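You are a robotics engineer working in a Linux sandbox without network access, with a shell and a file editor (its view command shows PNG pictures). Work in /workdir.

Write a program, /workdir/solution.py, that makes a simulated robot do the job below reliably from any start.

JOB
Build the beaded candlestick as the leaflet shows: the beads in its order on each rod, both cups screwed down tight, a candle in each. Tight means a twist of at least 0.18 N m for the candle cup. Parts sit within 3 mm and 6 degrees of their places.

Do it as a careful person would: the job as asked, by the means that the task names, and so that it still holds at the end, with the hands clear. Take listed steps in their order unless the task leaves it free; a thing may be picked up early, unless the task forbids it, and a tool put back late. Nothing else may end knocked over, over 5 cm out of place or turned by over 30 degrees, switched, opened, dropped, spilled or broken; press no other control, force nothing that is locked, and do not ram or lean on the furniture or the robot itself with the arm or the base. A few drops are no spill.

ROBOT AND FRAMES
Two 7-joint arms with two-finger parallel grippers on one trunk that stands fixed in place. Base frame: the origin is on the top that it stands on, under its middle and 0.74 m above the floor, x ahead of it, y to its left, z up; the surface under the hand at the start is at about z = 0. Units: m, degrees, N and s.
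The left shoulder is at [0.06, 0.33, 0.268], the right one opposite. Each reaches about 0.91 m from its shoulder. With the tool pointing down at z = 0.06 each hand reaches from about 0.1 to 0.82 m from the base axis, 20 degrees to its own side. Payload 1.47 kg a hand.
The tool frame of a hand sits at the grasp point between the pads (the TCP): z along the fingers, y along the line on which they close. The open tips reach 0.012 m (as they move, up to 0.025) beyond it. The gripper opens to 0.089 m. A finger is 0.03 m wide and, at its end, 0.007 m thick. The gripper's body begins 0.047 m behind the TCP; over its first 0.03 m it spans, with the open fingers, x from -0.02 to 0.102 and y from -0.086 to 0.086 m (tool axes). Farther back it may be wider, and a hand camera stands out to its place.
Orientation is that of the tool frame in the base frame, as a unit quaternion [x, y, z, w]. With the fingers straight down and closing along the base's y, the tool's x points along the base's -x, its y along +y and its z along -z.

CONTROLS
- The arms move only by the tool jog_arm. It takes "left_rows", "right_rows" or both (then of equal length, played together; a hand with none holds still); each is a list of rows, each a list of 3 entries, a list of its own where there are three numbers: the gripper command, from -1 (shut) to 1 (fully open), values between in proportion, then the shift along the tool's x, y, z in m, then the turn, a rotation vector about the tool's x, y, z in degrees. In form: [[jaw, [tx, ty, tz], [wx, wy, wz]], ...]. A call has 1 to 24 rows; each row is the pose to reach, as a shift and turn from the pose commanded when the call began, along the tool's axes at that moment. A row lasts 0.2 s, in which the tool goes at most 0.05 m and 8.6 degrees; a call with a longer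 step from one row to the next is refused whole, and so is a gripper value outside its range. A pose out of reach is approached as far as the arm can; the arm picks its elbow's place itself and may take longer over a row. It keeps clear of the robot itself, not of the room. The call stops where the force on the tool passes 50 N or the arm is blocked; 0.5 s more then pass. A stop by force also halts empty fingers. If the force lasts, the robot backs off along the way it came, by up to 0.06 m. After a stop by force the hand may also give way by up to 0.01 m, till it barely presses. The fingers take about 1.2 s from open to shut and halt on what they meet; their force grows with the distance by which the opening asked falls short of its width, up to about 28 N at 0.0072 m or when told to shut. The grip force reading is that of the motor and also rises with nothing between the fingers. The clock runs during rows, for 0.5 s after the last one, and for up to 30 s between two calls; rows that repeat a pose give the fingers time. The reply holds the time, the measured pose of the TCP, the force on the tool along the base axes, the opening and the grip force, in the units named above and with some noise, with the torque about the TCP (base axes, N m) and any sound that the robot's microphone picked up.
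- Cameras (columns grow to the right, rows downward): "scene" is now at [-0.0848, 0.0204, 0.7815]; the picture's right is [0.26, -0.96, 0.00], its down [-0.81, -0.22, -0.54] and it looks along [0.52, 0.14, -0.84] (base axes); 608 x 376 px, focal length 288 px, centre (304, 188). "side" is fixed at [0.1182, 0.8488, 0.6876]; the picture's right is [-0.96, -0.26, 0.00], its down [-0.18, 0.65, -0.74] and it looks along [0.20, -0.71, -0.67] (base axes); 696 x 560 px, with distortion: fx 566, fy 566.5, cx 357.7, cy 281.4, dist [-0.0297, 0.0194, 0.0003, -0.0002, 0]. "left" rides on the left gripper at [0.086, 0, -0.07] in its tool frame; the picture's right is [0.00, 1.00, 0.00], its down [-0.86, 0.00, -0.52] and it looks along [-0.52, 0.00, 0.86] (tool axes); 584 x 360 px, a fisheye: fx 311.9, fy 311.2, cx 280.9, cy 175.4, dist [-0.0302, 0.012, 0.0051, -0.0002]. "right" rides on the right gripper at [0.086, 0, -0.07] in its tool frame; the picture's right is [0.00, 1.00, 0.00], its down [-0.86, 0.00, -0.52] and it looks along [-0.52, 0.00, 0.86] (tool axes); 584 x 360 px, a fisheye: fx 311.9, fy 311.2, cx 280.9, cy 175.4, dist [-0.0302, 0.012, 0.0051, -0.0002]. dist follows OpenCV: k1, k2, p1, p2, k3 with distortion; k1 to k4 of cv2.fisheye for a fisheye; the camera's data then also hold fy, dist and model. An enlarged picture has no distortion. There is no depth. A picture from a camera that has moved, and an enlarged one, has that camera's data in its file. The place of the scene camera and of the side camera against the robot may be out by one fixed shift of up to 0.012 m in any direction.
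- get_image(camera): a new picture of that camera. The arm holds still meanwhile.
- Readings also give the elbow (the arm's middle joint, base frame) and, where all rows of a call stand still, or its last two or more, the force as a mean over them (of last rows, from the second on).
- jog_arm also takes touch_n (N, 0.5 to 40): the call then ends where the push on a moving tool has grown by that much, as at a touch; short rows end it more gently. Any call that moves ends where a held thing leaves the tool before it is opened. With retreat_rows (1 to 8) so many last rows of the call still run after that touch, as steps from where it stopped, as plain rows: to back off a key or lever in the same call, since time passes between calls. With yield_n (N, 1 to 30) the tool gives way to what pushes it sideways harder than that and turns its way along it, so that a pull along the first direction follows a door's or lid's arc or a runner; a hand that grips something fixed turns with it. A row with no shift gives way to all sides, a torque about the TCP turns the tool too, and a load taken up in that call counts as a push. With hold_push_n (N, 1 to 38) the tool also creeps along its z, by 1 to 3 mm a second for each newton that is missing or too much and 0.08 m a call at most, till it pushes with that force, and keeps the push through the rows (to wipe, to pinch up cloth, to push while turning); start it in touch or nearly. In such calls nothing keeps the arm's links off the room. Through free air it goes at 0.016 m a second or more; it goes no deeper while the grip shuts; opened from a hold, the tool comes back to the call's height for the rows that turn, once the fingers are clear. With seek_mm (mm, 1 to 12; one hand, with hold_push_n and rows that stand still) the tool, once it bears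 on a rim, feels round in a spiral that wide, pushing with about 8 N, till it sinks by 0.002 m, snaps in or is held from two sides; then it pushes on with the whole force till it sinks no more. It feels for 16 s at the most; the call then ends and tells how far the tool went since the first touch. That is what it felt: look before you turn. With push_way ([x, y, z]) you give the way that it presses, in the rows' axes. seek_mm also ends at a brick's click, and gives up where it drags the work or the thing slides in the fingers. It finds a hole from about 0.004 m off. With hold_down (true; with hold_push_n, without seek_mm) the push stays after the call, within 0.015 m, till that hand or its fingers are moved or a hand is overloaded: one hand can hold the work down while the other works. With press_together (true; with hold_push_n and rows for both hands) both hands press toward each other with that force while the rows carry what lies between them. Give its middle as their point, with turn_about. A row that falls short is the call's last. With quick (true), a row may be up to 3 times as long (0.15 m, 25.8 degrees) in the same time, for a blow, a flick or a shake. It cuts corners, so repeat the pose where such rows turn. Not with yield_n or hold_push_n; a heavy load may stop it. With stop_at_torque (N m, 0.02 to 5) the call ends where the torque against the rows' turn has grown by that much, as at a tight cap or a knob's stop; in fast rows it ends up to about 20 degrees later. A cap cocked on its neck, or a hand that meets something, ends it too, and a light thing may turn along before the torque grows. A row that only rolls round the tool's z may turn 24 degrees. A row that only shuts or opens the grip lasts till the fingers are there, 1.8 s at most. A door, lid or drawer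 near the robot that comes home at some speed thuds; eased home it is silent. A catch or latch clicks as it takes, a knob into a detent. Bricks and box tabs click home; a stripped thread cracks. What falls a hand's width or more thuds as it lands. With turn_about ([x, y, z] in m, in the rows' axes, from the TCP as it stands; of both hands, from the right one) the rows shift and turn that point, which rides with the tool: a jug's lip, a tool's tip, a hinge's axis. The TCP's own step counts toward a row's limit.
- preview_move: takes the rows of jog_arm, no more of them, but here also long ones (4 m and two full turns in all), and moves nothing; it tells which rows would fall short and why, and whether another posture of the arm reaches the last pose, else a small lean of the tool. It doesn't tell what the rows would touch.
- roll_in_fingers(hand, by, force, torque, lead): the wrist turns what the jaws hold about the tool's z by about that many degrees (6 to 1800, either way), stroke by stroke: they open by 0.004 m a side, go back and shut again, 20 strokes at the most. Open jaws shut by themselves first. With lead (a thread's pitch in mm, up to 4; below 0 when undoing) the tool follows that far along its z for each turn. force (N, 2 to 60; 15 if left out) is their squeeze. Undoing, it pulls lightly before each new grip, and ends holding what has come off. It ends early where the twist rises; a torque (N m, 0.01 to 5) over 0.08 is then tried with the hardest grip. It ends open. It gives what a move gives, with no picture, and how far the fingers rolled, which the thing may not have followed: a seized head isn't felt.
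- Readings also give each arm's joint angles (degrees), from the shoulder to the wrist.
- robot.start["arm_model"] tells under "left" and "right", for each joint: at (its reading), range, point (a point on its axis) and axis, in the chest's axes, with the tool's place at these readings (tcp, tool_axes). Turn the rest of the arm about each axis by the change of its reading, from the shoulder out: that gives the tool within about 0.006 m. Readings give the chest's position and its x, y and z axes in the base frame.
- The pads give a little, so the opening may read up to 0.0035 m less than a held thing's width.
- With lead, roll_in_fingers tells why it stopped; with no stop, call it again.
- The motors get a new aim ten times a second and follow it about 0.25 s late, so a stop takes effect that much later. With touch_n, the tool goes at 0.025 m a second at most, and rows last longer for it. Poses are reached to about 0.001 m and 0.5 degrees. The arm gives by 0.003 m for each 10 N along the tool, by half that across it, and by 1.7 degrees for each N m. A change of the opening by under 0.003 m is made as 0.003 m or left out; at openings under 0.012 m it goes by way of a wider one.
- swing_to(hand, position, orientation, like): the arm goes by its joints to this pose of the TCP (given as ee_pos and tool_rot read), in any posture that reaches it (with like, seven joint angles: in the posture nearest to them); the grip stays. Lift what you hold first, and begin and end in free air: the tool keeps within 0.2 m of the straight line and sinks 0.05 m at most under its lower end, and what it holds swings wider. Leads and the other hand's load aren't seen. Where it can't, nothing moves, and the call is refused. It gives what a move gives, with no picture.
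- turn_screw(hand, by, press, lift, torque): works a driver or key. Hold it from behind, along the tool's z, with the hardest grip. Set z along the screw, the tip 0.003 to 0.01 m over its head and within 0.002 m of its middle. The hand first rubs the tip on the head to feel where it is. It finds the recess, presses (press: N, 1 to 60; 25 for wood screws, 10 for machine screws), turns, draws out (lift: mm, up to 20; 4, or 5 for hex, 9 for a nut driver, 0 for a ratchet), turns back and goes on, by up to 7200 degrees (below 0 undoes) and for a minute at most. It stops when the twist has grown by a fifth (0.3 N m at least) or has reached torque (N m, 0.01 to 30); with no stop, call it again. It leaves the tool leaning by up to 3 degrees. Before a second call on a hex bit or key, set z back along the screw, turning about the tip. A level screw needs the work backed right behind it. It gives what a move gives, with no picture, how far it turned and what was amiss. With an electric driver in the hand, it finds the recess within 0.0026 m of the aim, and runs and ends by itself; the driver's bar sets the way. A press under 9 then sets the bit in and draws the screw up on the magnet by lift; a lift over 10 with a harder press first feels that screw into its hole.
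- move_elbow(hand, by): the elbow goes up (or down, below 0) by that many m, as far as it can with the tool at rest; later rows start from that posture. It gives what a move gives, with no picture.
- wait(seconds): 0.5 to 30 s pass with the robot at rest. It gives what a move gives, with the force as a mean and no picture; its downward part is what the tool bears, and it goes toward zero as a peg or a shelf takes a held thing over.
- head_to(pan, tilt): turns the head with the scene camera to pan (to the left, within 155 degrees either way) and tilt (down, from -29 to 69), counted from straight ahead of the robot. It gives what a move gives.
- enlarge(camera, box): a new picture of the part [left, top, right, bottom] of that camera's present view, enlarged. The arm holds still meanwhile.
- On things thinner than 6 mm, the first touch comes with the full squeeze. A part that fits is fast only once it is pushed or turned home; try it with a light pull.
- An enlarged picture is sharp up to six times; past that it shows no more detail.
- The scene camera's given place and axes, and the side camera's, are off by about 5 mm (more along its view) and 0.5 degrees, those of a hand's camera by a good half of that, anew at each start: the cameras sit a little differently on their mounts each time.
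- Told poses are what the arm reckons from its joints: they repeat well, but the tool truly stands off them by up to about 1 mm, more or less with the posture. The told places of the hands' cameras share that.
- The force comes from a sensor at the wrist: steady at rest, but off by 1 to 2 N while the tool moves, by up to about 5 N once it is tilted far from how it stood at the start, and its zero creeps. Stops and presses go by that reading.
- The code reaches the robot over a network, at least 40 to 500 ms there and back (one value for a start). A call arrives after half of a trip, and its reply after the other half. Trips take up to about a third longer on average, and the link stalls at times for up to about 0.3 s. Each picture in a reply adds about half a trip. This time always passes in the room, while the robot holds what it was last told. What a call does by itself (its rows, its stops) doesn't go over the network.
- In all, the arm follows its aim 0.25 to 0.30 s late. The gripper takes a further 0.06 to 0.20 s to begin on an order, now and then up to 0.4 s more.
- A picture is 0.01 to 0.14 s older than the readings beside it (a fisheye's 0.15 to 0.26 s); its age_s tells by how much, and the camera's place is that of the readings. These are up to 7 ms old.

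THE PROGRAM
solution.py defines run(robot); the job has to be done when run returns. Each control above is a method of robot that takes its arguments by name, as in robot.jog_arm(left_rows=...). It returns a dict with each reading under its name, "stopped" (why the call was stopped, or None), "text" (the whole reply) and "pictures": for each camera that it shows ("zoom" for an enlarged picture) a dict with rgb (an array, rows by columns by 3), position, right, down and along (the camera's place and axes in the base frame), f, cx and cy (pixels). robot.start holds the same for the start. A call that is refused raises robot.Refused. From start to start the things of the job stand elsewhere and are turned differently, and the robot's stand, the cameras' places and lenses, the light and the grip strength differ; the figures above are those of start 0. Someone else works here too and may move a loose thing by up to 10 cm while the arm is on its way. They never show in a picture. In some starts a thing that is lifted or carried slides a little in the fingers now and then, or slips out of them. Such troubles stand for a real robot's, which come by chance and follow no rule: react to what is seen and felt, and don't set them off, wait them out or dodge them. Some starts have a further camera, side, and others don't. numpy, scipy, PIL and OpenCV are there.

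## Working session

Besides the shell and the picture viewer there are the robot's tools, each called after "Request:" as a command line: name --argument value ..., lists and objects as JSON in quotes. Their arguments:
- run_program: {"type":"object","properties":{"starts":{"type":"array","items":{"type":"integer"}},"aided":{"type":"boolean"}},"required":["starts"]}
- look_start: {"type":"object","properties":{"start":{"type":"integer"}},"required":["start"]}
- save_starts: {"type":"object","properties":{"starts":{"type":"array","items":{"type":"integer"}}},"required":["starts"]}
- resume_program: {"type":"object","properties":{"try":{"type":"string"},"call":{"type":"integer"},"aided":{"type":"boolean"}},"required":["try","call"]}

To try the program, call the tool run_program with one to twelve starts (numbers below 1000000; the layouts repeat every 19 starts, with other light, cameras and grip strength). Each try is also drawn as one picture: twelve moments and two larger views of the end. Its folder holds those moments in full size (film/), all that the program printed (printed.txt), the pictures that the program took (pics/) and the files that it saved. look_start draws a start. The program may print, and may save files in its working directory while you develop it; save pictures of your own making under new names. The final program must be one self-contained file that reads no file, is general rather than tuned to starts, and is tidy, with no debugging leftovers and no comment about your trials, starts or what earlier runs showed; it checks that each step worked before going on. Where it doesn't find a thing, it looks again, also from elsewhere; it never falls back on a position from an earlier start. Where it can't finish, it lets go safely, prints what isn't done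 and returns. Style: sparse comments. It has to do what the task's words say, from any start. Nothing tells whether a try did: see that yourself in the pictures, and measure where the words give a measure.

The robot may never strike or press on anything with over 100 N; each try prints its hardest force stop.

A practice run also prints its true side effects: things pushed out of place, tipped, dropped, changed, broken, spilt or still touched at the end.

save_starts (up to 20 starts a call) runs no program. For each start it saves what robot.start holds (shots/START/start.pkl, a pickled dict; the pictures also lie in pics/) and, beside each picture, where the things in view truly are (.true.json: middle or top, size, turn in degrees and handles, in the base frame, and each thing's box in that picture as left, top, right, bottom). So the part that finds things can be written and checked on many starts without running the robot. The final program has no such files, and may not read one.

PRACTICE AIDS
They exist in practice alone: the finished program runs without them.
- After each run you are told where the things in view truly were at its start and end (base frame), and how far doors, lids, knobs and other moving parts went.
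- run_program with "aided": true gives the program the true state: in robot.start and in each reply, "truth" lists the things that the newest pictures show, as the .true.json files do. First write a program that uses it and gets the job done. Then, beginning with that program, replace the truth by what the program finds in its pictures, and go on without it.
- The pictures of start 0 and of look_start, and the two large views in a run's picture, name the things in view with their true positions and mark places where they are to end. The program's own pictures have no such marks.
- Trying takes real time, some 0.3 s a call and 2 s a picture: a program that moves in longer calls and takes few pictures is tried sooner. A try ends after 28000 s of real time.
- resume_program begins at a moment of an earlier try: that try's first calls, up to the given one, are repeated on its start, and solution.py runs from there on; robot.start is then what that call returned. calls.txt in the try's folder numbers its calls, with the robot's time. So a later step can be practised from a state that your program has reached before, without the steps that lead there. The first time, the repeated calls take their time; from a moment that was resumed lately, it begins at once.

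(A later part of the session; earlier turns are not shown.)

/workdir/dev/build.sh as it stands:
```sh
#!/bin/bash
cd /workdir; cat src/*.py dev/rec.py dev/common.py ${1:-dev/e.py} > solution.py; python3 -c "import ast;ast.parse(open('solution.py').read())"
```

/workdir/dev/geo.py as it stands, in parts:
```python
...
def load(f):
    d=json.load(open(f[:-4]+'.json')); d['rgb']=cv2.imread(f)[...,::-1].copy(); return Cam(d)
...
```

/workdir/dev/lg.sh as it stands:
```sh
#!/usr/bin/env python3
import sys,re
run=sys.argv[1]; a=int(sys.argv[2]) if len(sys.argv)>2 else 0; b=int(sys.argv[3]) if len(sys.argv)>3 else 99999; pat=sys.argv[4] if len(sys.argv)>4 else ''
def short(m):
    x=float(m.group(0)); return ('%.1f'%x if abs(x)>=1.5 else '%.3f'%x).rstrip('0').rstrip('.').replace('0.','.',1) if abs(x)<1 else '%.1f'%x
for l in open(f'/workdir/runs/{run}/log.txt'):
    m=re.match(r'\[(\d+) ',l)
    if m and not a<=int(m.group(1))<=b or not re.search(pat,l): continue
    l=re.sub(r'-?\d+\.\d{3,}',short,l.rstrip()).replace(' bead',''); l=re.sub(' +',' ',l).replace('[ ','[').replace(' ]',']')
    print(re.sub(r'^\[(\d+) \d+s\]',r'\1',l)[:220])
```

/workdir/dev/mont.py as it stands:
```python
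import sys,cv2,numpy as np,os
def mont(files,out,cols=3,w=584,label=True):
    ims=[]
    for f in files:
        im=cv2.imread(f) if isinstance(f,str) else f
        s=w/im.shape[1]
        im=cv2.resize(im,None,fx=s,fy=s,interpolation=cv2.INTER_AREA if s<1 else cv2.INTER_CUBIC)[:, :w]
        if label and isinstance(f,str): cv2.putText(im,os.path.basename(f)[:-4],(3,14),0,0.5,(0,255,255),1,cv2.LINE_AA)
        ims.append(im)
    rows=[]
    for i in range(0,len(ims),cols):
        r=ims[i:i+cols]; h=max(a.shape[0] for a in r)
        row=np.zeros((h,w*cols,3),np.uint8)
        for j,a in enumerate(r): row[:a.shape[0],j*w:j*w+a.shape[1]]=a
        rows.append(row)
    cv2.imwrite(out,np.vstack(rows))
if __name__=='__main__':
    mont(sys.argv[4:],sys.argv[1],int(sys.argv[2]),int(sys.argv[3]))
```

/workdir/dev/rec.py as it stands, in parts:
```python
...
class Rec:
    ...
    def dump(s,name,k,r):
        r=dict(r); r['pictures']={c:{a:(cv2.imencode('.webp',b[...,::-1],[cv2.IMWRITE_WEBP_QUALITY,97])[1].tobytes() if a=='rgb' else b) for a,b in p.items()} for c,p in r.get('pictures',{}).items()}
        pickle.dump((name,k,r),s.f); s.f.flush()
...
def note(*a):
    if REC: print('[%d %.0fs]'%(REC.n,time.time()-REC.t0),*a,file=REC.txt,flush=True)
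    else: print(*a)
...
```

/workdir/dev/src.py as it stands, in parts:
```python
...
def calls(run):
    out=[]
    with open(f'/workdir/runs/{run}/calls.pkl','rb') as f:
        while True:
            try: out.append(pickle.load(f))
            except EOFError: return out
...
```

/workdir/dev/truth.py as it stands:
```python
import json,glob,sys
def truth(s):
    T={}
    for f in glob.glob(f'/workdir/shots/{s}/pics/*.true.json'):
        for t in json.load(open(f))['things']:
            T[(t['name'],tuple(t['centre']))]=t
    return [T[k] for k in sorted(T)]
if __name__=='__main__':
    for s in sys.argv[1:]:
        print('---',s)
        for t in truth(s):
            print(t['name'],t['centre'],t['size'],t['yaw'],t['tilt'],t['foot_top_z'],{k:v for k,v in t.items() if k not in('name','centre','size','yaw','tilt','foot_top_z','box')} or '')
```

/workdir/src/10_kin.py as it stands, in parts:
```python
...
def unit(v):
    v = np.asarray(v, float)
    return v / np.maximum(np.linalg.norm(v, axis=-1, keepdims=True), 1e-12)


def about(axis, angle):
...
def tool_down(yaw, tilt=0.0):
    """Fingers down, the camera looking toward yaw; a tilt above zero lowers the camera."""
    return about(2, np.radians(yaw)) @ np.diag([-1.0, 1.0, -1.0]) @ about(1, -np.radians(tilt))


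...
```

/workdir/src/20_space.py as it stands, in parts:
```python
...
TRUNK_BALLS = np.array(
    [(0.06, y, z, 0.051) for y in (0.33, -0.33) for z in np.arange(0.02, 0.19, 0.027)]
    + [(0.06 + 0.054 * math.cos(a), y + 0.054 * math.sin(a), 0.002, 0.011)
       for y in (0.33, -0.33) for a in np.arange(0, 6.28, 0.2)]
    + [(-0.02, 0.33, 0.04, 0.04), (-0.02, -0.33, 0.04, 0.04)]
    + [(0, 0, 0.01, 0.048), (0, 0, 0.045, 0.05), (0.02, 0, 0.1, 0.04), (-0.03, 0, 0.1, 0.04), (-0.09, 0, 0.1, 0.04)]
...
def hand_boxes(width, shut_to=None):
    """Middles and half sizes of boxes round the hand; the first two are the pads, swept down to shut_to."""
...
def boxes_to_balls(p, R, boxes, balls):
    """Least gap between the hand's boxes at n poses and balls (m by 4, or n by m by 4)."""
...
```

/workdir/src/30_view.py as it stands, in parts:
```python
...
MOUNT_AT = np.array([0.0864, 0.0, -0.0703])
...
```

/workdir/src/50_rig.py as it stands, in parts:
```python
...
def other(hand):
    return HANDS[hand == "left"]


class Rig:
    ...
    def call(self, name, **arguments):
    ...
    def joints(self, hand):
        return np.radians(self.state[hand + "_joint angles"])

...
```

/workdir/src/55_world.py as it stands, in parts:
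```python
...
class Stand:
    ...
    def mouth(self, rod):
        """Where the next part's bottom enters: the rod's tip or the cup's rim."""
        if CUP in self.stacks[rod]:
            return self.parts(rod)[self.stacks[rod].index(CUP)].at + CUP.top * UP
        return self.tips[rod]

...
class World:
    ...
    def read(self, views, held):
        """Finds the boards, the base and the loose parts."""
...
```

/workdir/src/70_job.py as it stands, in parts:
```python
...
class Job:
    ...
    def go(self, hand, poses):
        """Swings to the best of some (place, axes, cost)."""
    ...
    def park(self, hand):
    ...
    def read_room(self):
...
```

```bash
cd /workdir && cat dev/src.py dev/cap.py dev/show.py; python3 - <<'EOF'
import sys; sys.path.insert(0,'dev')
from src import *
C=calls('021_start2')
n,k,r=C[382]; print(n,k['left_rows'][-1],len(k['left_rows']), r['text'][-900:]); print(r['truth'][:3])
EOF
```

```text
import glob,sys
sys.path.insert(0,'/workdir/dev')
for _f in sorted(glob.glob('/workdir/src/*.py')): exec(compile(open(_f).read(),_f,'exec'))
import pickle,time
def note(*a): pass
from mont import mont
from truth import truth
np.set_printoptions(precision=4,suppress=True,linewidth=200)
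def calls(run):
    out=[]
    with open(f'/workdir/runs/{run}/calls.pkl','rb') as f:
        while True:
            try: out.append(pickle.load(f))
            except EOFError: return out
def decode(p):
    p=dict(p); p['rgb']=cv2.imdecode(np.frombuffer(p['rgb'],np.uint8),1)[...,::-1].copy(); return p
def views_of(run,offsets=None):
    """(call index, camera, box, View, state) for each enlarge of a recorded run."""
    class Fake:
        Refused=Exception
    C=calls(run); f=Fake(); f.start=C[0][2]; rig=Rig(f); out=[]
    if offsets: rig.offset.update(offsets)
    for i,(n,k,r) in enumerate(C):
        if 'left_ee_pos' in r: rig.state=r
        if n=='enlarge' and 'refused' not in r:
            f.enlarge=lambda **kk: {'pictures':{'zoom':decode(r['pictures']['zoom'])}}
            v=rig.enlarge(k['camera'],k['box']); v.index=i; v.box=k['box']; v.state=rig.state; out.append(v)
    return out
def ortho(views,x0,x1,y0,y1,res,z):
    X,Y=np.meshgrid(np.arange(x1,x0,-res),np.arange(y1,y0,-res),indexing='ij'); P=np.stack([X,Y,0*X+z],-1)
    best=np.full(X.shape,-1.); img=np.zeros(X.shape+(3,),np.uint8)
    for v in views:
        w=np.where(v.shows(P),unit(v.at-P)[...,2],-2); m=w>best; img[m]=sample(v.rgb,v.project(P))[m]; best=np.maximum(best,w)
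    return img[...,::-1].copy()
from sv import *
import os
class Cap:
    """Replays captured perception inputs of a run."""
    def __init__(s,run):
        s.run=run; s.C=calls(run); s.items=[]
        with open(f'/workdir/runs/{run}/cap.pkl','rb') as f:
            while True:
                try: s.items.append(pickle.load(f))
                except EOFError: break
    def view(s,i,offset=np.zeros(6),grey=None,hidden=None):
        class Fake: Refused=Exception
        f=Fake(); f.start=next(c[2] for c in s.C[i::-1] if 'left_ee_pos' in c[2]); rig=Rig(f); n,k,r=s.C[i]
        f.enlarge=lambda **kk:{'pictures':{'zoom':decode(r['pictures']['zoom'])}}
        rig.offset[k['camera']]=offset; v=rig.enlarge(k['camera'],k['box']); v.index=i
        if grey is not None: v.grey=grey
        return v if hidden is None else v.without(hidden)
    def dec(s,a):
        if isinstance(a,list): return [s.dec(b) for b in a]
        if isinstance(a,tuple) and a and isinstance(a[0],str):
            if a[0]=='View': return s.view(*a[1:])
            if a[0]=='Kind': return KN[a[1]]
            if a[0]=='Rod': return ROD_ENDS[a[1]]
            d={k:s.dec(b) for k,b in a[1].items()}
            if a[0]=='Part':
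                p=Part(d['kind'],d['at'],d['axis']); p.__dict__.update(d); return p
            o=globals()[a[0]].__new__(globals()[a[0]]); o.__dict__.update(d); return o
        return a
    def get(s,name,ns=None):
        for n,i,a,k in s.items:
            if n==name and (ns is None or i in ns): yield i,s.dec(a),k
def shade(v):
    v=copy.copy(v); v.rgb=np.where(v.open[...,None]>0,v.rgb,v.rgb//2+np.uint8([0,0,90])); return v
import sys; sys.path.insert(0,'/workdir/dev')
from src import *
run=sys.argv[1]; C=calls(run); ims=[]
ids=[int(a) for a in sys.argv[2:]]
for i in ids:
    while C[i][0]!='enlarge': i-=1
    im=decode(C[i][2]['pictures']['zoom'])['rgb'][...,::-1].copy(); s=400/max(im.shape[:2]); im=cv2.resize(im,None,fx=s,fy=s,interpolation=cv2.INTER_AREA)
    im=np.pad(im,((0,400-im.shape[0]),(0,400-im.shape[1]),(0,0))); cv2.putText(im,'%d %s'%(i,C[i][1]['box']),(3,14),0,0.45,(0,255,255),1,cv2.LINE_AA); ims.append(im)
mont(ims,'/workdir/view/a.png',4,400)
jog_arm [-1.0, [-0.0001159643319713648, 0.00010194399273726786, 0.01700108023248134], [7.419021439090842e-21, -1.2405308695333209e-17, -3.833771180713129e-18]] 10 act_force: [-1.0, 0.7, -0.6]
left_wrist_torque: [-0.06, -0.03, -0.01]
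left_gripper_width: 0.0221
left_finger_force: 28.0
left_joint angles: [39.2, -39.2, -1.2, 155.9, -1.2, 63.5, -119.2]
left_elbow: [-0.051, 0.4218, 0.5279]
right_ee_pos: [0.2602, -0.3496, 0.4205]
right_tool_rot: [0.488, 0.845, -0.108, 0.188]
right_contact_force: [1.0, -0.6, 0.2]
right_wrist_torque: [0.14, 0.16, -0.04]
right_gripper_width: 0.0272
right_finger_force: 0.0
right_joint angles: [-4.7, -61.0, 11.9, 133.1, -11.6, 95.1, -120.1]
right_elbow: [-0.17, -0.2999, 0.455]
left joints allow a turn about the tool's z of: [120.0, -340.0]
chest position: [0.0, -0.0001, 0.2681]
chest axes: [[1.0, 0.0, 0.0], [0.0, 1.0, 0.0], [0.0, 0.0, 1.0]]
head pan, tilt: [8.1, 60.0]
stopped in row 7 (left hand): the force on the tool changed by as much as was asked; the commanded pose now lies on the row's line, as far along as the tool got
[{'name': 'candlestick base', 'centre': [0.223, 0.17, 0.086], 'size': [0.18, 0.075, 0.172], 'yaw': 173.0, 'tilt': 0, 'foot_top_z': [0.0, 0.172]}, {'name': 'spacer bead', 'centre': [0.272, 0.163, 0.023], 'size': [0.019, 0.018, 0.012], 'yaw': -75.0, 'tilt': 0, 'foot_top_z': [0.017, 0.029]}, {'name': 'round bead', 'centre': [0.174, 0.176, 0.1], 'size': [0.028, 0.027, 0.024], 'yaw': -157.0, 'tilt': 0, 'foot_top_z': [0.088, 0.112]}]
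```

```bash
cd /workdir && cat > dev/tr.py <<'EOF'
"""tr.py run from to hand name: truth of the named thing nearest the hand, per call"""
import sys; sys.path.insert(0,'/workdir/dev')
from src import *
run,a,b,hand,name=sys.argv[1],int(sys.argv[2]),int(sys.argv[3]),sys.argv[4],sys.argv[5]
C=calls(run); last=None
for i in range(a,b+1):
    n,k,r=C[i]
    if hand+'_ee_pos' not in r: continue
    p=np.array(r[hand+'_ee_pos']); R=Rotation.from_quat(r[hand+'_tool_rot']).as_matrix()
    T=[t for t in r.get('truth',[]) if name in t['name']]; B=[t for t in r.get('truth',[]) if 'base' in t['name']]
    s='%d %s p %s F %s w %.1f'%(i,n[:5],np.round(p*1000,1),r[hand+'_contact_force'],1000*r[hand+'_gripper_width'])
    if T:
        t=min(T,key=lambda t:np.linalg.norm(t['centre']-p)); s+=' | %s tilt %s loc %s'%(t['centre'],t['tilt'],np.round((t['centre']-p)@R*1000))
    if B: s+=' | B %s %s %s'%(B[0]['centre'][:2],B[0]['yaw'],B[0]['tilt'])
    if r.get('stopped'): s+=' STOP'
    print(' '.join(s.split()).replace('0.','.').replace('[ ','['))
EOF
python3 dev/tr.py 021_start2 372 450 left small; dev/lg.sh 021_start2 425 450
```

```text
372 jog_a p [355.9 482. 34.7] F [-.6, .4, -.8] w 3.1 | [.355, .482, .019] tilt 0 loc [. 1. 16.] | B [.223, .17] 173.0 0
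373 jog_a p [355.6 482.8 34.5] F [-.5, .5, -.6] w 22.1 | [.355, .482, .019] tilt 0 loc [1. . 16.] | B [.223, .17] 173.0 0
374 jog_a p [355.5 482.4 218. ] F [-.3, .5, -.9] w 22.1 | [.355, .481, .202] tilt 0 loc [1. . 16.] | B [.223, .17] 173.0 0
375 swing p [273.1 163.3 221.6] F [-.3, .5, -1.1] w 22.1 | [.272, .163, .206] tilt 1 loc [1. . 16.] | B [.223, .17] 173.0 0
376 jog_a p [273.5 163.6 221.5] F [-.3, .5, -1.0] w 22.1 | [.273, .163, .206] tilt 1 loc [1. -. 16.] | B [.223, .17] 173.0 0
378 jog_a p [257.7 221.7 217.1] F [-.4, .3, -1.0] w 22.1 | [.257, .221, .201] tilt 1 loc [1. -. 16.] | B [.223, .17] 173.0 0
380 jog_a p [274.9 163.6 215.7] F [-.4, .4, -1.1] w 22.1 | [.274, .163, .2] tilt 0 loc [1. -. 16.] | B [.223, .17] 173.0 0
381 jog_a p [275. 163.9 204.9] F [-.4, .4, -.8] w 22.1 | [.274, .164, .189] tilt 0 loc [1. . 16.] | B [.223, .17] 173.0 0
382 jog_a p [274.8 163.9 196.6] F [-1.0, .7, -.6] w 22.1 | [.274, .164, .181] tilt 0 loc [1. . 16.] | B [.223, .17] 173.0 0 STOP
383 jog_a p [274.8 164. 201.1] F [-.4, .4, -1.1] w 22.1 | [.274, .164, .185] tilt 0 loc [1. . 16.] | B [.223, .17] 173.0 0
384 jog_a p [274.9 165.2 20.6] F [-.5, .4, -1.1] w 22.1 | [.274, .165, .185] tilt 0 loc [1. . 16.] | B [.223, .17] 173.0 0
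385 jog_a p [274.5 164.6 196.4] F [-1.1, .5, -.4] w 22.1 | [.274, .164, .181] tilt 0 loc [1. -. 15.] | B [.223, .17] 173.0 0 STOP
386 jog_a p [275.8 164.8 20.6] F [-.5, .7, -1.2] w 22.1 | [.275, .164, .185] tilt 0 loc [1. -1. 16.] | B [.223, .17] 173.0 0
387 jog_a p [275.7 164.8 20.5] F [-.5, .6, -1.2] w 22.1 | [.275, .164, .185] tilt 0 loc [1. -1. 15.] | B [.223, .17] 173.0 0
388 jog_a p [275. 164.7 196.8] F [-1.0, .4, -.8] w 22.1 | [.274, .164, .181] tilt 0 loc [1. -. 16.] | B [.223, .17] 173.0 0 STOP
389 jog_a p [275.1 164.5 201.2] F [-.4, .4, -1.2] w 22.1 | [.274, .164, .185] tilt 0 loc [1. -. 16.] | B [.223, .17] 173.0 0
390 jog_a p [273.9 164.7 199.9] F [-.5, .5, -1.1] w 22.1 | [.273, .164, .184] tilt 0 loc [1. -. 16.] | B [.223, .17] 173.0 0
391 jog_a p [274. 165.1 219.2] F [-.3, .4, -.9] w 22.1 | [.273, .165, .203] tilt 0 loc [1. . 16.] | B [.223, .17] 173.0 0
392 swing p [275.1 164.4 222.3] F [-.3, .4, -1.1] w 22.1 | [.274, .164, .206] tilt 0 loc [1. -. 16.] | B [.223, .17] 173.0 0
393 jog_a p [275.1 164.4 222.2] F [-.5, .5, -1.3] w 22.1 | [.274, .164, .206] tilt 0 loc [1. -. 16.] | B [.223, .17] 173.0 0
395 jog_a p [259.3 222.5 217.1] F [-.4, .3, -.9] w 22.1 | [.259, .222, .201] tilt 0 loc [1. -. 16.] | B [.223, .17] 173.0 0
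397 jog_a p [274.6 164.1 217. ] F [-.6, .5, -.9] w 22.1 | [.274, .164, .201] tilt 0 loc [1. . 16.] | B [.223, .17] 173.0 0
398 jog_a p [274.6 164.4 205.5] F [-.6, .4, -.9] w 22.1 | [.274, .164, .19] tilt 0 loc [1. -. 15.] | B [.223, .17] 173.0 0
399 jog_a p [274.4 164.3 196. ] F [-1.2, .3, -.6] w 22.1 | [.274, .164, .18] tilt 0 loc [1. -. 16.] | B [.223, .17] 173.0 0 STOP
400 jog_a p [274.1 164.1 20.4] F [-.3, .3, -1.0] w 22.1 | [.274, .164, .184] tilt 1 loc [. -. 16.] | B [.223, .17] 173.0 0
401 jog_a p [274. 164.3 201.4] F [-.4, .4, -.9] w 22.1 | [.274, .164, .185] tilt 1 loc [. -. 16.] | B [.223, .17] 173.0 0
402 jog_a p [274.5 163.6 196.2] F [-1.1, .5, -.3] w 22.1 | [.274, .163, .18] tilt 1 loc [1. -. 16.] | B [.223, .17] 173.0 0 STOP
403 jog_a p [274.3 163.5 20.3] F [-.5, .4, -1.0] w 22.1 | [.274, .163, .184] tilt 1 loc [1. -1. 16.] | B [.223, .17] 173.0 0
404 jog_a p [274.3 163.3 201.2] F [-.4, .5, -1.1] w 22.1 | [.274, .163, .185] tilt 1 loc [1. -. 16.] | B [.223, .17] 173.0 0
405 jog_a p [273.9 163.5 195.6] F [-.6, .4, -1.2] w 22.1 | [.273, .163, .18] tilt 1 loc [1. -. 16.] | B [.223, .17] 173.0 0 STOP
406 jog_a p [273.8 163.3 20.1] F [-.4, .4, -.9] w 22.1 | [.273, .163, .184] tilt 0 loc [1. -. 16.] | B [.223, .17] 173.0 0
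407 jog_a p [274.9 163.9 20.7] F [-.5, .5, -1.0] w 22.1 | [.274, .164, .185] tilt 0 loc [1. . 16.] | B [.223, .17] 173.0 0
408 jog_a p [274. 164.5 219.2] F [-.5, .5, -1.0] w 22.1 | [.273, .164, .204] tilt 3 loc [1. -. 15.] | B [.223, .17] 173.0 0
409 swing p [275. 163.9 222.3] F [-.5, .4, -1.1] w 22.1 | [.274, .164, .207] tilt 3 loc [1. . 15.] | B [.223, .17] 173.0 0
410 jog_a p [275. 163.8 222.3] F [-.6, .6, -1.1] w 22.1 | [.274, .163, .207] tilt 3 loc [1. -. 15.] | B [.223, .17] 173.0 0
412 jog_a p [258.8 221.9 217.2] F [-.4, .4, -.8] w 22.1 | [.258, .221, .202] tilt 3 loc [1. -1. 15.] | B [.223, .17] 173.0 0
414 jog_a p [274.1 163.2 217.1] F [-.4, .7, -.8] w 22.1 | [.273, .163, .202] tilt 1 loc [1. -. 15.] | B [.223, .17] 173.0 0
415 jog_a p [273.9 163. 205.5] F [-.4, .5, -.9] w 22.1 | [.273, .163, .19] tilt 1 loc [1. -. 15.] | B [.223, .17] 173.0 0
416 jog_a p [274.2 163.5 195.2] F [-.7, .3, -1.0] w 22.1 | [.273, .164, .18] tilt 1 loc [1. . 15.] | B [.223, .17] 173.0 0 STOP
417 jog_a p [274.2 163.4 199.3] F [-.7, .5, -.9] w 22.1 | [.273, .164, .184] tilt 1 loc [1. . 15.] | B [.223, .17] 173.0 0
418 jog_a p [273.9 164.5 201.3] F [-.4, .4, -1.1] w 22.1 | [.273, .165, .186] tilt 1 loc [1. . 15.] | B [.223, .17] 173.0 0
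419 jog_a p [274.3 163.8 195.6] F [-1.2, .3, -.4] w 22.1 | [.273, .164, .18] tilt 1 loc [1. . 16.] | B [.223, .17] 173.0 0 STOP
420 jog_a p [274. 164.9 199.2] F [-.3, .4, -1.1] w 22.1 | [.273, .165, .184] tilt 1 loc [1. . 15.] | B [.223, .17] 173.0 0
421 jog_a p [273.8 165. 201.5] F [-.3, .2, -.8] w 22.1 | [.273, .165, .186] tilt 1 loc [1. -. 15.] | B [.223, .17] 173.0 0
422 jog_a p [273.6 164.2 195.3] F [-.3, .2, -.9] w 22.1 | [.273, .164, .18] tilt 1 loc [1. -. 15.] | B [.223, .17] 173.0 0 STOP
423 jog_a p [273.8 164.6 199.1] F [-.4, .4, -1.0] w 22.1 | [.273, .165, .184] tilt 0 loc [1. . 15.] | B [.223, .17] 173.0 0
424 jog_a p [273.7 164.5 201.1] F [-.5, .5, -.9] w 22.1 | [.273, .165, .186] tilt 0 loc [1. . 15.] | B [.223, .17] 173.0 0
425 jog_a p [274.3 163.9 219. ] F [-.5, .5, -1.0] w 22.1 | [.273, .164, .203] tilt 0 loc [1. -. 16.] | B [.223, .17] 173.0 0
426 swing p [352.9 365.6 251.1] F [-.4, .2, -1.0] w 22.1 | [.355, .367, .236] tilt 11 loc [1. -. 15.] | B [.223, .17] 173.0 0
427 swing p [259.5 575. 288.4] F [-.3, .6, -1.1] w 22.1 | [.26, .58, .274] tilt 17 loc [1. . 15.] | B [.223, .17] 173.0 0
430 swing p [358.9 475. 289.3] F [-.2, .4, -.9] w 22.1 | [.359, .48, .275] tilt 17 loc [1. . 15.] | B [.223, .17] 173.0 0
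433 swing p [26.1 374.2 289. ] F [-.4, .5, -1.1] w 22.1 | [.26, .379, .274] tilt 17 loc [. -. 16.] | B [.223, .17] 173.0 0
436 swing p [36.9 274.2 288.8] F [-.3, .6, -1.2] w 22.1 | [.361, .279, .274] tilt 17 loc [1. . 16.] | B [.223, .17] 173.0 0
439 swing p [26.2 174.3 288.7] F [-.4, .5, -.8] w 22.1 | [.26, .179, .274] tilt 17 loc [. -. 15.] | B [.223, .17] 173.0 0
442 swing p [359.7 75.3 288.6] F [-.4, .5, -1.1] w 22.1 | [.36, .08, .274] tilt 17 loc [1. . 15.] | B [.223, .17] 173.0 0
445 swing p [237.5 281.6 28.6] F [-.6, .2, -1.0] w 22.1 | [.232, .287, .267] tilt 35 loc [2. -. 16.] | B [.223, .17] 173.0 0
446 swing p [26.2 42.4 419.9] F [-.2, .4, -1.0] w 22.1 | [.263, .425, .406] tilt 25 loc [1. -. 15.] | B [.223, .17] 173.0 0
447 swing p [26.3 42.3 419.7] F [-.3, .5, -1.0] w 22.1 | [.263, .425, .405] tilt 25 loc [1. . 16.] | B [.223, .17] 173.0 0
448 jog_a p [26.3 42.2 419.7] F [-.3, .4, -.9] w 22.1 | [.263, .425, .405] tilt 25 loc [1. . 16.] | B [.223, .17] 173.0 0
```

```bash
cd /workdir && sed -i "s/.replace('0.','.').replace('\[ ','\[')/.replace(' 0.',' .').replace('[0.','[.').replace('-0.','-.').replace('[ ','[')/" dev/tr.py && cat > dev/t13.py <<'EOF'
"""aim statistics against truth"""
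import sys,re; sys.path.insert(0,'/workdir/dev')
from src import *
rows=[]
for run in sys.argv[1:]:
    C=calls(run); L=open(f'/workdir/runs/{run}/log.txt').read().split('\n'); first=False; out=[]
    for l in L:
        m=re.match(r'\[(\d+) \d+s\] (\w+) (.*)',l)
        if not m: continue
        i,w,rest=int(m[1]),m[2],m[3]
        if w=='grasp': kind=rest.split()[0]
        if w=='aim': first=True; mouth=np.array(re.search(r'mouth \[(.*?)\]',rest)[1].split(),float); hold=np.array(re.search(r'hold \[(.*?)\]',rest)[1].split(),float)/1000
        if w=='enter' and first:
            first=False; ok=rest.startswith('False'); k,r=C[i-1][1:]
            hand='left' if 'left_rows' in k else 'right'
            p=np.array(r[hand+'_ee_pos']); R=Rotation.from_quat(r[hand+'_tool_rot']).as_matrix()
            T=[t for t in r['truth'] if kind in t['name'] and np.linalg.norm(t['centre']-p)<0.035]; B=[t for t in r['truth'] if 'base' in t['name']]
            if not T or not B or kind=='candle': continue
            t=min(T,key=lambda t:np.linalg.norm(t['centre']-p)); b=B[0]; y=np.radians(b['yaw'])
            tips=[np.array(b['centre'][:2])+s*0.05*np.array([np.cos(y),np.sin(y)]) for s in(1,-1)]
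            tip=min(tips,key=lambda x:np.linalg.norm(x-mouth[:2]))
            e=(t['centre'][:2]-tip)-((p+R@hold)[:2]-mouth[:2]); u=-R[:2,1]@np.array([[0,1],[-1,0]]); u=unit(u); u*=np.sign(u@-(R@(MOUNT_AT-hold))[:2])
            out.append((e@u*1000,e@unit(R[:2,1])*1000,ok,hand=='left',R[2,2],t['tilt']))
    o=np.array(out); rows+=out
    for h in(1,0):
        q=o[o[:,3]==h]
        if len(q): print(run,'LR'[1-h],len(q),'ok',int(q[:,2].sum()),'along',q[:,0].mean().round(2),q[:,0].std().round(2),'across',q[:,1].mean().round(2),q[:,1].std().round(2))
o=np.array(rows); print('all',len(o),o[:,2].mean(),o[:,:2].mean(0),o[:,:2].std(0))
for lo,hi in((-1.1,-.95),(-.95,-.8),(-.8,0)):
    q=o[(o[:,4]>lo)&(o[:,4]<hi)]; print(lo,hi,len(q),q[:,2].mean(),q[:,:2].mean(0),q[:,:2].std(0))
EOF
python3 dev/t13.py 021_start{0,1,2,3,4,5} 019_start{0,8}
```

```text
021_start0 L 14 ok 14 along 0.68 0.73 across 0.45 1.07
021_start1 L 12 ok 8 along 0.31 0.99 across 0.19 0.54
021_start1 R 3 ok 3 along -0.02 0.26 across -0.27 0.52
021_start2 L 16 ok 9 along 0.67 0.62 across 0.09 0.61
021_start2 R 1 ok 1 along 1.32 0.0 across 1.11 0.0
021_start3 L 21 ok 11 along -0.36 0.81 across -0.38 0.58
021_start4 L 14 ok 8 along 0.24 0.7 across -0.27 0.38
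021_start4 R 3 ok 3 along 0.11 0.28 across 0.23 0.21
021_start5 L 11 ok 10 along 0.28 0.78 across -0.07 0.8
021_start5 R 2 ok 2 along -0.58 0.95 across -0.23 0.26
019_start0 L 14 ok 13 along 0.56 0.65 across 0.39 1.02
019_start8 L 14 ok 13 along 0.14 0.36 across 0.24 0.48
all 125 0.76 [0.2641 0.0552] [0.8012 0.7619]
-1.1 -0.95 76 0.6973684210526315 [0.2106 0.0932] [0.8386 0.7796]
-0.95 -0.8 20 0.9 [0.2457 0.0851] [0.5188 0.7696]
-0.8 0 29 0.8275862068965517 [ 0.4171 -0.0649] [0.841  0.6944]
```

```bash
cd /workdir && for s in 4 5; do echo == $s; dev/lg.sh 021_start$s 0 9999 'TROUBLE|twist \[|REFUSED|False$|left the|crack' | cut -c1-130; done
```

```text
== 4
209 TROUBLE the disc didn't go on
226 TROUBLE the disc didn't go on
243 TROUBLE the disc didn't go on
421 TROUBLE no clear line for the hand
430 TROUBLE no clear line for the hand
438 TROUBLE no clear line for the hand
486 TROUBLE no clear line for the hand
707 twist [0. 0.17 0.23 0.22 0.24 0.28 0.31]
785 twist [0. 0.13 0.27 0.32]
818 TROUBLE no candle can be gripped
859 TROUBLE no candle can be gripped
894 TROUBLE no candle can be gripped
930 TROUBLE no candle can be gripped
967 TROUBLE no candle can be gripped
1003 TROUBLE no candle can be gripped
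1038 TROUBLE no candle can be gripped
1074 TROUBLE no candle can be gripped
1109 TROUBLE no candle can be gripped
1145 TROUBLE no candle can be gripped
== 5
63 TROUBLE the left hand met something
105 TROUBLE the left hand met something
349 TROUBLE no clear line for the hand
432 TROUBLE the left hand met something
472 grasp spacer left at [.142 .403 .009] [.993 -.049 -.104] cost 2.42 z [-.587 .029 -.809] False
475 TROUBLE the left hand met something
557 TROUBLE the right hand caught on something
640 grasp spacer left at [.191 .302 .046] [0. 0. 1.] cost 0.20 z [-.663 -.383 -.643] False
655 TROUBLE a candle was moved to get at it
699 grasp spacer left at [.142 .278 .01] [-.972 -.035 .233] cost 2.49 z [-.551 -.019 -.834] False
703 TROUBLE the left hand met something
745 TROUBLE the left hand met something
789 TROUBLE the left hand met something
832 TROUBLE the left hand met something
871 grasp spacer left at [.3 .181 .037] [0. 0. 1.] cost 0.20 z [-.383 -.663 -.643] False
888 TROUBLE a candle was moved to get at it
928 grasp spacer left at [.141 .277 .009] [-.989 .079 .124] cost 2.42 z [-.602 .048 -.797] False
932 TROUBLE the left hand met something
974 grasp spacer left at [.142 .279 .009] [-.997 -.015 .076] cost 2.36 z [-.564 -.009 -.826] False
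978 TROUBLE the left hand met something
1024 REFUSED swing_to it found no way there; nothing moved
1024 TROUBLE swing_to was refused: it found no way there; nothing moved
1065 grasp spacer left at [.299 .18 .037] [0. 0. 1.] cost 0.20 z [-.383 -.663 -.643] False
1081 TROUBLE a candle was moved to get at it
```

```bash
cd /workdir && dev/lg.sh 021_start5 50 63; dev/lg.sh 021_start5 98 105;  dev/lg.sh 021_start5 425 432; dev/lg.sh 021_start5 472 475; dev/lg.sh 021_start5 548 558;  dev/lg.sh 021_start5 699 703; python3 - <<'EOF'
import sys; sys.path.insert(0,'dev')
from src import *
C=calls('021_start5')
for i in (62,63,104,105,431,432,474,475,702,703,744,745):
    n,k,r=C[i]
    if 'left_ee_pos' in r: print(i,n,r['left_ee_pos'],r['left_contact_force'],r['left_wrist_torque'],r['left_joint angles'],np.round(k['left_rows'][-1][1],3) if 'left_rows' in k else '', (r['stopped'] or '')[:90])
EOF
```

```text
60 survey tips [array([.291, .064, .172]), array([.197, .096, .136])] 20 weak []
60 grasp spacer left at [.142 .403 .009] [.995 -.041 -.092] cost 2.37 z [-.577 .024 -.816] True
63 TROUBLE the left hand met something
102 survey tips [array([.292, .064, .172]), array([.198, .096, .136])] 20 weak []
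102 grasp spacer left at [.142 .403 .009] [.994 -.027 -.106] cost 2.30 z [-.589 .016 -.808] True
105 TROUBLE the left hand met something
428 confirm [-.383 .215 1.6] 0.64 0.80
428 grasp spacer left at [.139 .403 .01] [-.801 .095 .591] cost 2.65 z [-.587 .07 -.807] True
432 TROUBLE the left hand met something
472 survey tips [array([.29, .064 , .172]), array([.195, .096, .136])] 9 weak []
472 grasp spacer left at [.142 .403 .009] [.993 -.049 -.104] cost 2.42 z [-.587 .029 -.809] False
475 TROUBLE the left hand met something
553 seen small [.164 .221 .01] [0. 0. 1.] d [.435 .499 .247] edges 0.83 colour 0.94
555 down [.413 -.05 .003] [0. -0.1 0.3] hold [-.004 0. .016] [0. 0. -1.]
556 grip .023 [0. -0.1 0.3]
557 TROUBLE the right hand caught on something
699 survey tips [array([.29, .064 , .172]), array([.195, .096 , .136])] 6 weak []
699 grasp spacer left at [.142 .278 .01] [-.972 -.035 .233] cost 2.49 z [-.551 -.019 -.834] False
703 TROUBLE the left hand met something
62 swing_to [0.1432, 0.403, 0.2276] [-0.8, -0.3, -1.3] [0.04, 0.01, -0.04] [-16.6, -46.7, 0.8, 155.4, -10.5, 104.9, -18.2]  
63 jog_arm [0.1437, 0.4033, 0.1008] [-1.1, -0.7, -1.4] [0.1, -0.02, -0.07] [-16.8, -33.5, -0.6, 170.2, -11.8, 77.2, -13.5] [0.082 0.    0.116] 
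104 swing_to [0.1433, 0.4032, 0.2277] [-1.0, -0.3, -1.4] [0.04, 0.0, -0.04] [-17.0, -45.4, 0.8, 154.9, -10.3, 105.1, -17.5]  
105 jog_arm [0.1438, 0.403, 0.1022] [-1.1, -0.2, -1.5] [0.03, 0.0, -0.03] [-17.2, -32.2, -0.6, 169.4, -11.6, 77.8, -13.0] [0.084 0.    0.115] 
431 swing_to [0.1432, 0.4028, 0.2275] [-0.4, -0.8, -1.4] [0.11, 0.09, -0.09] [-29.4, -48.2, 13.8, 156.1, -7.1, 103.4, 150.5]  
432 jog_arm [0.1434, 0.4023, 0.101] [-0.5, -0.4, -1.4] [0.05, 0.06, -0.05] [-30.3, -34.8, 18.1, 170.7, -4.5, 76.2, 157.1] [-0.084 -0.     0.115] 
474 swing_to [0.1439, 0.4033, 0.2273] [-0.7, -0.1, -1.0] [0.0, 0.03, -0.03] [-16.3, -46.0, 0.7, 155.2, -10.5, 104.9, -18.3]  
475 jog_arm [0.1438, 0.403, 0.1013] [-0.8, -0.1, -1.0] [0.0, 0.01, -0.02] [-16.5, -33.0, -0.7, 170.0, -11.9, 77.4, -13.6] [0.083 0.    0.115] 
702 swing_to [0.1424, 0.2774, 0.2274] [-0.7, -0.3, -1.3] [0.03, 0.03, -0.02] [9.2, -49.8, 1.6, 156.4, 8.4, 106.5, 12.0]  
703 jog_arm [0.1425, 0.2778, 0.1819] [-0.7, -0.2, -0.9] [0.03, 0.0, -0.03] [-12.9, -51.8, 22.3, 162.3, 16.7, 101.8, -3.6] [ 0.078 -0.     0.118] 
744 swing_to [0.1462, 0.2795, 0.2272] [-1.0, -0.3, -1.8] [0.0, 0.08, -0.01] [40.8, -46.6, -33.3, 154.2, 1.3, 105.8, -143.6]  
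745 jog_arm [0.1639, 0.2836, 0.1012] [-1.2, -0.4, -1.7] [0.01, 0.06, -0.02] [75.9, -74.6, -82.5, 159.3, -36.8, 97.6, -115.0] [-0.114  0.001  0.086] 
```

```bash
cd /workdir && python3 - <<'EOF'
import sys; sys.path.insert(0,'dev')
from src import *
C=calls('021_start5')
for i in (63,432,703,745,557):
    n,k,r=C[i]; print(i,[l for l in r['text'].split('\n') if ':' not in l[:32] or 'short' in l or 'limit' in l])
i=557; print(C[i][1]['right_rows'][-1], C[i-1][2]['right_ee_pos'],C[i][2]['right_ee_pos'],C[i-1][2]['right_joint angles'],C[i][2]['right_joint angles'])
for run,i in (('021_start0',561),('021_start1',452),('021_start3',832),('021_start5',1024)):
    C=calls(run); n,k,r=C[i]; h=k['hand']; st=next(c[2] for c in C[i::-1] if 'left_ee_pos' in c[2]); print(run,h,st[h+'_joint angles'],np.round(k['like']),np.round(st[h+'_ee_pos'],3),np.round(k['position'],3))
C=calls('021_start1'); n,k,r=C[802]; h=k['hand']; print(C[801][2].get(h+'_joint angles'),np.round(k['like']),r[h+'_joint angles'])
EOF
```

```text
63 ["left hand out of reach, approached as far as the arm can: row 5 (row 5: the arm would meet the robot's body; short by 0.015 m and 0.0 degrees)", "left joints allow a turn about the tool's z of: [50.0, 0.0]"]
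432 ["left hand out of reach, approached as far as the arm can: row 5 (row 5: the arm would meet the robot's body; short by 0.015 m and 0.0 degrees)", "left joints allow a turn about the tool's z of: [30.0, 0.0]"]
703 ["left hand out of reach, approached as far as the arm can: row 2 (row 2: the arm would meet the robot's body; short by 0.011 m and 0.0 degrees)", "left joints allow a turn about the tool's z of: [0.0, -30.0]"]
745 ["left hand out of reach, approached as far as the arm can: row 5 (row 5: the arm would meet the robot's body; short by 0.016 m and 0.0 degrees)", "left joints allow a turn about the tool's z of: [0.0, -40.0]"]
557 ['right hand out of reach, approached as far as the arm can: row 5 (row 5: the arm would meet the other arm; short by 0.027 m and 0.0 degrees)', "right joints allow a turn about the tool's z of: [50.0, 0.0]"]
[-1.0, [3.2121806565327924e-18, 2.1853749417504212e-18, -0.19265104053603777], [0.0, 0.0, 0.0]] [0.1676, 0.2177, 0.0257] [0.1671, 0.2176, 0.1357] [71.9, 33.1, 7.7, 107.2, -6.7, 40.0, 128.4] [70.9, 22.3, 9.1, 103.7, -4.4, 54.3, 126.8]
021_start0 left [-39.7, 32.8, 20.9, 69.3, 11.8, 124.7, -149.8] [ -39.   32.   28.   95.   69.  147. -164.] [0.474 0.446 0.293] [0.423 0.274 0.447]
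021_start1 left [19.1, -20.0, -7.0, 145.4, 26.1, 96.4, -148.8] [-10. -58. -35. 148.  -7. 108. -92.] [0.211 0.18  0.217] [0.146 0.414 0.26 ]
021_start3 left [-63.0, 36.0, 57.3, 73.8, -8.2, 131.4, -151.5] [ -91.  -21.  -37.  151.   57.  143. -136.] [0.416 0.471 0.318] [0.128 0.472 0.44 ]
021_start5 left [13.8, -47.9, -36.7, 147.5, -17.4, 99.3, -165.5] [  30.  -34.  -29.  164.    1.   89. -156.] [0.204 0.429 0.225] [0.146 0.279 0.141]
[77.3, -55.4, -57.1, 142.3, 2.6, 97.4, -110.4] [  94.  -78.  -58.  146.   15.   88. -104.] [85.1, -64.0, -55.0, 144.4, 24.3, 93.2, -116.5]
```

```bash
cd /workdir && cat > dev/e_self.py <<'EOF'
def _run(robot):
    job=Job(robot); rig=job.rig; job.world=World(job.read_room()); job.park('right'); job.park('left'); out=[]
    for hand,col,azs in (('left',(0.06,0.33),(-55,0,50)),('right',(0.06,0.33),(-55,)),('left',(0,0),(30,)),):
        job.park(other(hand))
        for az,tilt,roll in product(azs,(0,30,55),(0,90,180)):
            u=np.array([math.cos(math.radians(az)),math.sin(math.radians(az)),0])
            R=tool_down(az+180,tilt)@about(2,math.radians(roll)); p=np.r_[col,0.27]+0.24*u
            try: job.go(hand,[(p,R,0)])
            except Trouble as t: note('skip',hand,az,tilt,roll); continue
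            p,R=rig.aim[hand]
            for z,jaw in ((0.02,-0.4),(0.02,1),(0.06,-0.4),(0.10,-0.4),(0.15,-0.4),(0.2,-0.4)):
                a=np.r_[p[:2],z]; b=a-0.2*u
                rows=[[jaw,((x-p)@R).tolist(),[0,0,0]] for x in (a,b)]
                try: r=rig.call('preview_move',**{hand+'_rows':rows})
                except Trouble as t: note(t); continue
                out.append((hand,col,az,tilt,roll,z,jaw,a,b,R,rig.joints(hand),rig.joints(other(hand)),r['text']))
            pickle.dump(out,open('probe.pkl','wb'))
EOF
dev/build.sh dev/e_self.py
```

```text
(no output)
```

Request:
run_program --starts '[0]'

```text
start 0: the program ran to its end; ended at 177 s after 327 calls; force stops 0; side effects: none; picture: runs/022_start0/film.png
truly, at the start (base frame, m): candlestick base middle [0.345, 0.081, 0.086], turned -11.0 degrees; spacer bead middle [0.335, 0.394, 0.015], turned -90.0 degrees; round bead middle [0.31, -0.084, 0.021], turned 176.0 degrees; disc bead middle [0.282, 0.374, 0.006], turned -123.0 degrees; barrel bead middle [0.308, -0.03, 0.023], turned -108.0 degrees; disc bead middle [0.47, 0.341, 0.015], turned 117.0 degrees; round bead middle [0.438, -0.062, 0.021], turned 83.0 degrees; small bead middle [0.455, 0.28, 0.019], turned -90.0 degrees; spacer bead middle [0.418, -0.193, 0.015], turned -84.0 degrees; drip dish middle [0.324, 0.508, 0.014], turned -54.0 degrees; beeswax candle middle [0.471, 0.442, 0.047], turned -79.0 degrees; spacer bead middle [0.324, 0.32, 0.015], turned 2.0 degrees; barrel bead middle [0.367, -0.11, 0.023], turned 93.0 degrees; disc bead middle [0.437, 0.396, 0.015], turned 20.0 degrees; small bead middle [0.352, 0.218, 0.01], turned 21.0 degrees; round bead middle [0.428, 0.182, 0.012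], turned 80.0 degrees
truly, at the end (base frame, m): candlestick base middle [0.345, 0.081, 0.086], turned -11.0 degrees; spacer bead middle [0.335, 0.394, 0.015], turned -90.0 degrees; round bead middle [0.31, -0.084, 0.021], turned 176.0 degrees; disc bead middle [0.282, 0.374, 0.006], turned -123.0 degrees; barrel bead middle [0.308, -0.03, 0.023], turned -108.0 degrees; disc bead middle [0.47, 0.341, 0.015], turned 117.0 degrees; round bead middle [0.438, -0.062, 0.021], turned 83.0 degrees; small bead middle [0.455, 0.28, 0.019], turned -90.0 degrees; spacer bead middle [0.418, -0.193, 0.015], turned -84.0 degrees; drip dish middle [0.324, 0.508, 0.014], turned -54.0 degrees; beeswax candle middle [0.471, 0.442, 0.047], turned -79.0 degrees; spacer bead middle [0.324, 0.32, 0.015], turned 2.0 degrees; barrel bead middle [0.367, -0.11, 0.023], turned 93.0 degrees; disc bead middle [0.437, 0.396, 0.015], turned 20.0 degrees; small bead middle [0.352, 0.218, 0.01], turned 21.0 degrees; round bead middle [0.428, 0.182, 0.012], turned 80.0 degrees
calls 327 t 176.0 real 115
```

```bash
cd /workdir && python3 - <<'EOF'
import sys,re; sys.path.insert(0,'dev')
from src import *
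P=pickle.load(open('runs/022_start0/probe.pkl','rb')); print(len(P)); print(P[0][-1][:900]); print(P[3][-1][:900])
from collections import Counter
print(Counter(re.sub(r'[\d.]+','#',p[-1])[:330] for p in P).most_common(8))
EOF
```

```text
270
left hand would fall short: row 2 (row 2: joint 4 at its end (1 is at the shoulder); short by 0.139 m and 0.0 degrees; no clear posture reaches the last pose from here)
left hand would fall short: row 2 (row 2: joint 2, 4 at its end (1 is at the shoulder); short by 0.1 m and 0.0 degrees; no clear posture reaches the last pose from here)
[("left hand would fall short: row # (row #: the arm would meet the robot's body; short by # m and # degrees; no clear posture reaches the last pose from here)", 161), ('right hand would fall short: row # (row #: the arm would meet the other arm; short by # m and # degrees; no clear posture reaches the last pose from here)', 25), ("right hand would fall short: row # (row #: the arm would meet the robot's body; short by # m and # degrees; no clear posture reaches the last pose from here)", 22), ('every row is in reach', 17), ('left hand would fall short: row # (row #: joint # at its end (# is at the shoulder); short by # m and # degrees; no clear posture reaches the last pose from here)', 16), ("left hand would fall short: row # (row #: the arm would meet the robot's body; short by # m and # degrees; no clear posture reaches the last pose from here; it does with the tool turned by [-#, #, #] degrees about the base axes)", 9), ('right hand would fall short: row # (row #: joint # at its end (# is at the shoulder); short by # m and # degrees; no clear posture reaches the last pose from here)', 7), ("left hand would fall short: row # (row #: the arm would meet the robot's body; short by # m and # degrees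; no clear posture reaches the last pose from here; it does with the tool turned by [#, #, #] degrees about the base axes)", 4)]
```

```bash
cd /workdir && cat > dev/t14.py <<'EOF'
import sys,re; sys.path.insert(0,'/workdir/dev')
from src import *
P=pickle.load(open('/workdir/runs/022_start0/probe.pkl','rb'))
tab={}; D=[]
for hand,col,az,tilt,roll,z,jaw,a,b,R,q,qo,t in P:
    m=re.search(r'row 2: (.*?); short by ([\d.]+) m and ([\d.]+)',t)
    if not m or 'row 1' in t: tab.setdefault((hand[0],col[1],az,tilt,roll),[]).append('   -   '); continue
    s=float(m[2]); p=b+s*unit(a-b); w=(jaw+1)/2*0.089
    g=boxes_to_balls(p[None],R,hand_boxes(w),TRUNK_BALLS)[0]
    tab.setdefault((hand[0],col[1],az,tilt,roll),[]).append('%3.0f/%2.0f%s'%(1000*np.linalg.norm(p[:2]-col),1000*g,{'the arm would meet the robot\'s body':' ','the arm would meet the other arm':'o'}.get(m[1],'j')))
    D.append((hand,col,p,R,w,m[1],q,qo))
if __name__=='__main__':
    for k,v in tab.items(): print(str(k).ljust(28),' '.join(v))
EOF
python3 dev/t14.py
```

```text
('l', 0.33, -55, 0, 0)       179/74j 179/74j 166/61j 140/35j 126/34  125/59 
('l', 0.33, -55, 0, 90)      180/65j 180/42j 166/51j 151/36  151/36  156/56 
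('l', 0.33, -55, 0, 180)     180/22j 180/22j 174/16  178/20  176/23  184/57 
('l', 0.33, -55, 30, 0)       79/-7   79/14   88/12   77/ 3   79/ 4   76/ 1 
('l', 0.33, -55, 30, 90)     129/35  129/25  129/41  118/30  120/37  117/35 
('l', 0.33, -55, 30, 180)    117/ 3  117/ 3  118/ 4  118/ 8  129/46  117/41 
('l', 0.33, -55, 55, 0)       77/-5   77/18   88/10   76/-3   74/-4   67/-8 
('l', 0.33, -55, 55, 90)     117/26  117/27  113/31  105/22  108/25  101/21 
('l', 0.33, -55, 55, 180)     77/-5   77/13   88/10   78/-1   79/ 1   70/-5 
('l', 0.33, 0, 0, 0)         180/75j 180/75j 166/61j 140/35j 131/38  130/64 
('l', 0.33, 0, 0, 90)        180/65j 180/42j 166/51j 159/44  151/36  163/62 
('l', 0.33, 0, 0, 180)       194/36  194/36  181/23  178/20  176/23  184/57 
('l', 0.33, 0, 30, 0)         81/-6   81/16   87/11   77/ 3   81/ 6   76/ 1 
('l', 0.33, 0, 30, 90)       137/42  137/33  137/49  126/38  123/40  120/38 
('l', 0.33, 0, 30, 180)      124/ 9  124/ 9  124/10  117/ 7  129/46  117/41 
('l', 0.33, 0, 55, 0)         74/-7   74/15   85/ 7   75/-4   75/-3   68/-7 
('l', 0.33, 0, 55, 90)       123/31  123/33  120/38  112/29  108/25  103/23 
('l', 0.33, 0, 55, 180)       76/-6   76/12   87/ 9   76/-3   78/-0   68/-7 
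('l', 0.33, 50, 0, 0)        186/81  186/81  166/61j 140/35j 134/41  133/67 
('l', 0.33, 50, 0, 90)       186/71  186/48  166/51j 158/43  151/36  165/64 
('l', 0.33, 50, 0, 180)      185/27  185/27  180/22  178/20  176/23  184/57 
('l', 0.33, 50, 30, 0)        79/-7   79/14   88/12   77/ 3   81/ 6   76/ 1 
('l', 0.33, 50, 30, 90)      131/37  131/27  131/43  124/36  121/38  120/38 
('l', 0.33, 50, 30, 180)     123/ 8  123/ 8  123/ 9  117/ 7  129/46  117/41 
('l', 0.33, 50, 55, 0)        77/-5   77/18   88/10   78/-1   76/-2   67/-8 
('l', 0.33, 50, 55, 90)      118/27  118/28  115/33  111/28  108/25  103/23 
('l', 0.33, 50, 55, 180)      77/-5   77/13   88/10   76/-3   78/-0   68/-7 
('r', 0.33, -55, 0, 0)       163/58o 163/58o 164/59o 160/55o 175/78o 171/100o
('r', 0.33, -55, 0, 90)      164/49  164/26  154/39o 158/43o 168/53o 199/94o
('r', 0.33, -55, 0, 180)     176/18  176/18  174/16  171/13o 215/60o 219/84o
('r', 0.33, -55, 30, 0)       81/-6   81/16   90/14   93/18o 124/48o 118/42o
('r', 0.33, -55, 30, 90)     159/64j 159/53j 164/76j 165/77j 160/76j 156/74o
('r', 0.33, -55, 30, 180)    117/ 3  117/ 3  117/ 3  165/53j 170/77o 150/73j
('r', 0.33, -55, 55, 0)       77/-5   77/18   88/10   78/-1   80/ 2o 102/25o
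('r', 0.33, -55, 55, 90)     116/25  116/26  113/31  105/22  111/28o 149/68o
('r', 0.33, -55, 55, 180)     77/-5   77/13   88/10  101/22o 120/41o 104/26o
('l', 0, 30, 0, 0)            85/-26   85/-26   66/-16   56/-17   45/-12     -   
('l', 0, 30, 0, 90)          121/-0  121/-23  105/-17   91/-2   77/ 6   60/ 1 
('l', 0, 30, 0, 180)         136/-28  136/-28  117/-22  109/-5   96/-12   81/-21 
('l', 0, 30, 30, 0)           43/-26   43/-18     -       -       -       -   
('l', 0, 30, 30, 90)         107/15  107/-0   87/ 1   66/-24   56/-2   45/ 9 
('l', 0, 30, 30, 180)         65/-27   65/-27   56/-17   46/-31     -       -   
('l', 0, 30, 55, 0)           43/-27   43/ 4     -       -       -       -   
('l', 0, 30, 55, 90)          87/ 8   87/-1   71/-7   50/-38     -       -   
('l', 0, 30, 55, 180)         43/-27   43/-7     -       -       -       -   
```

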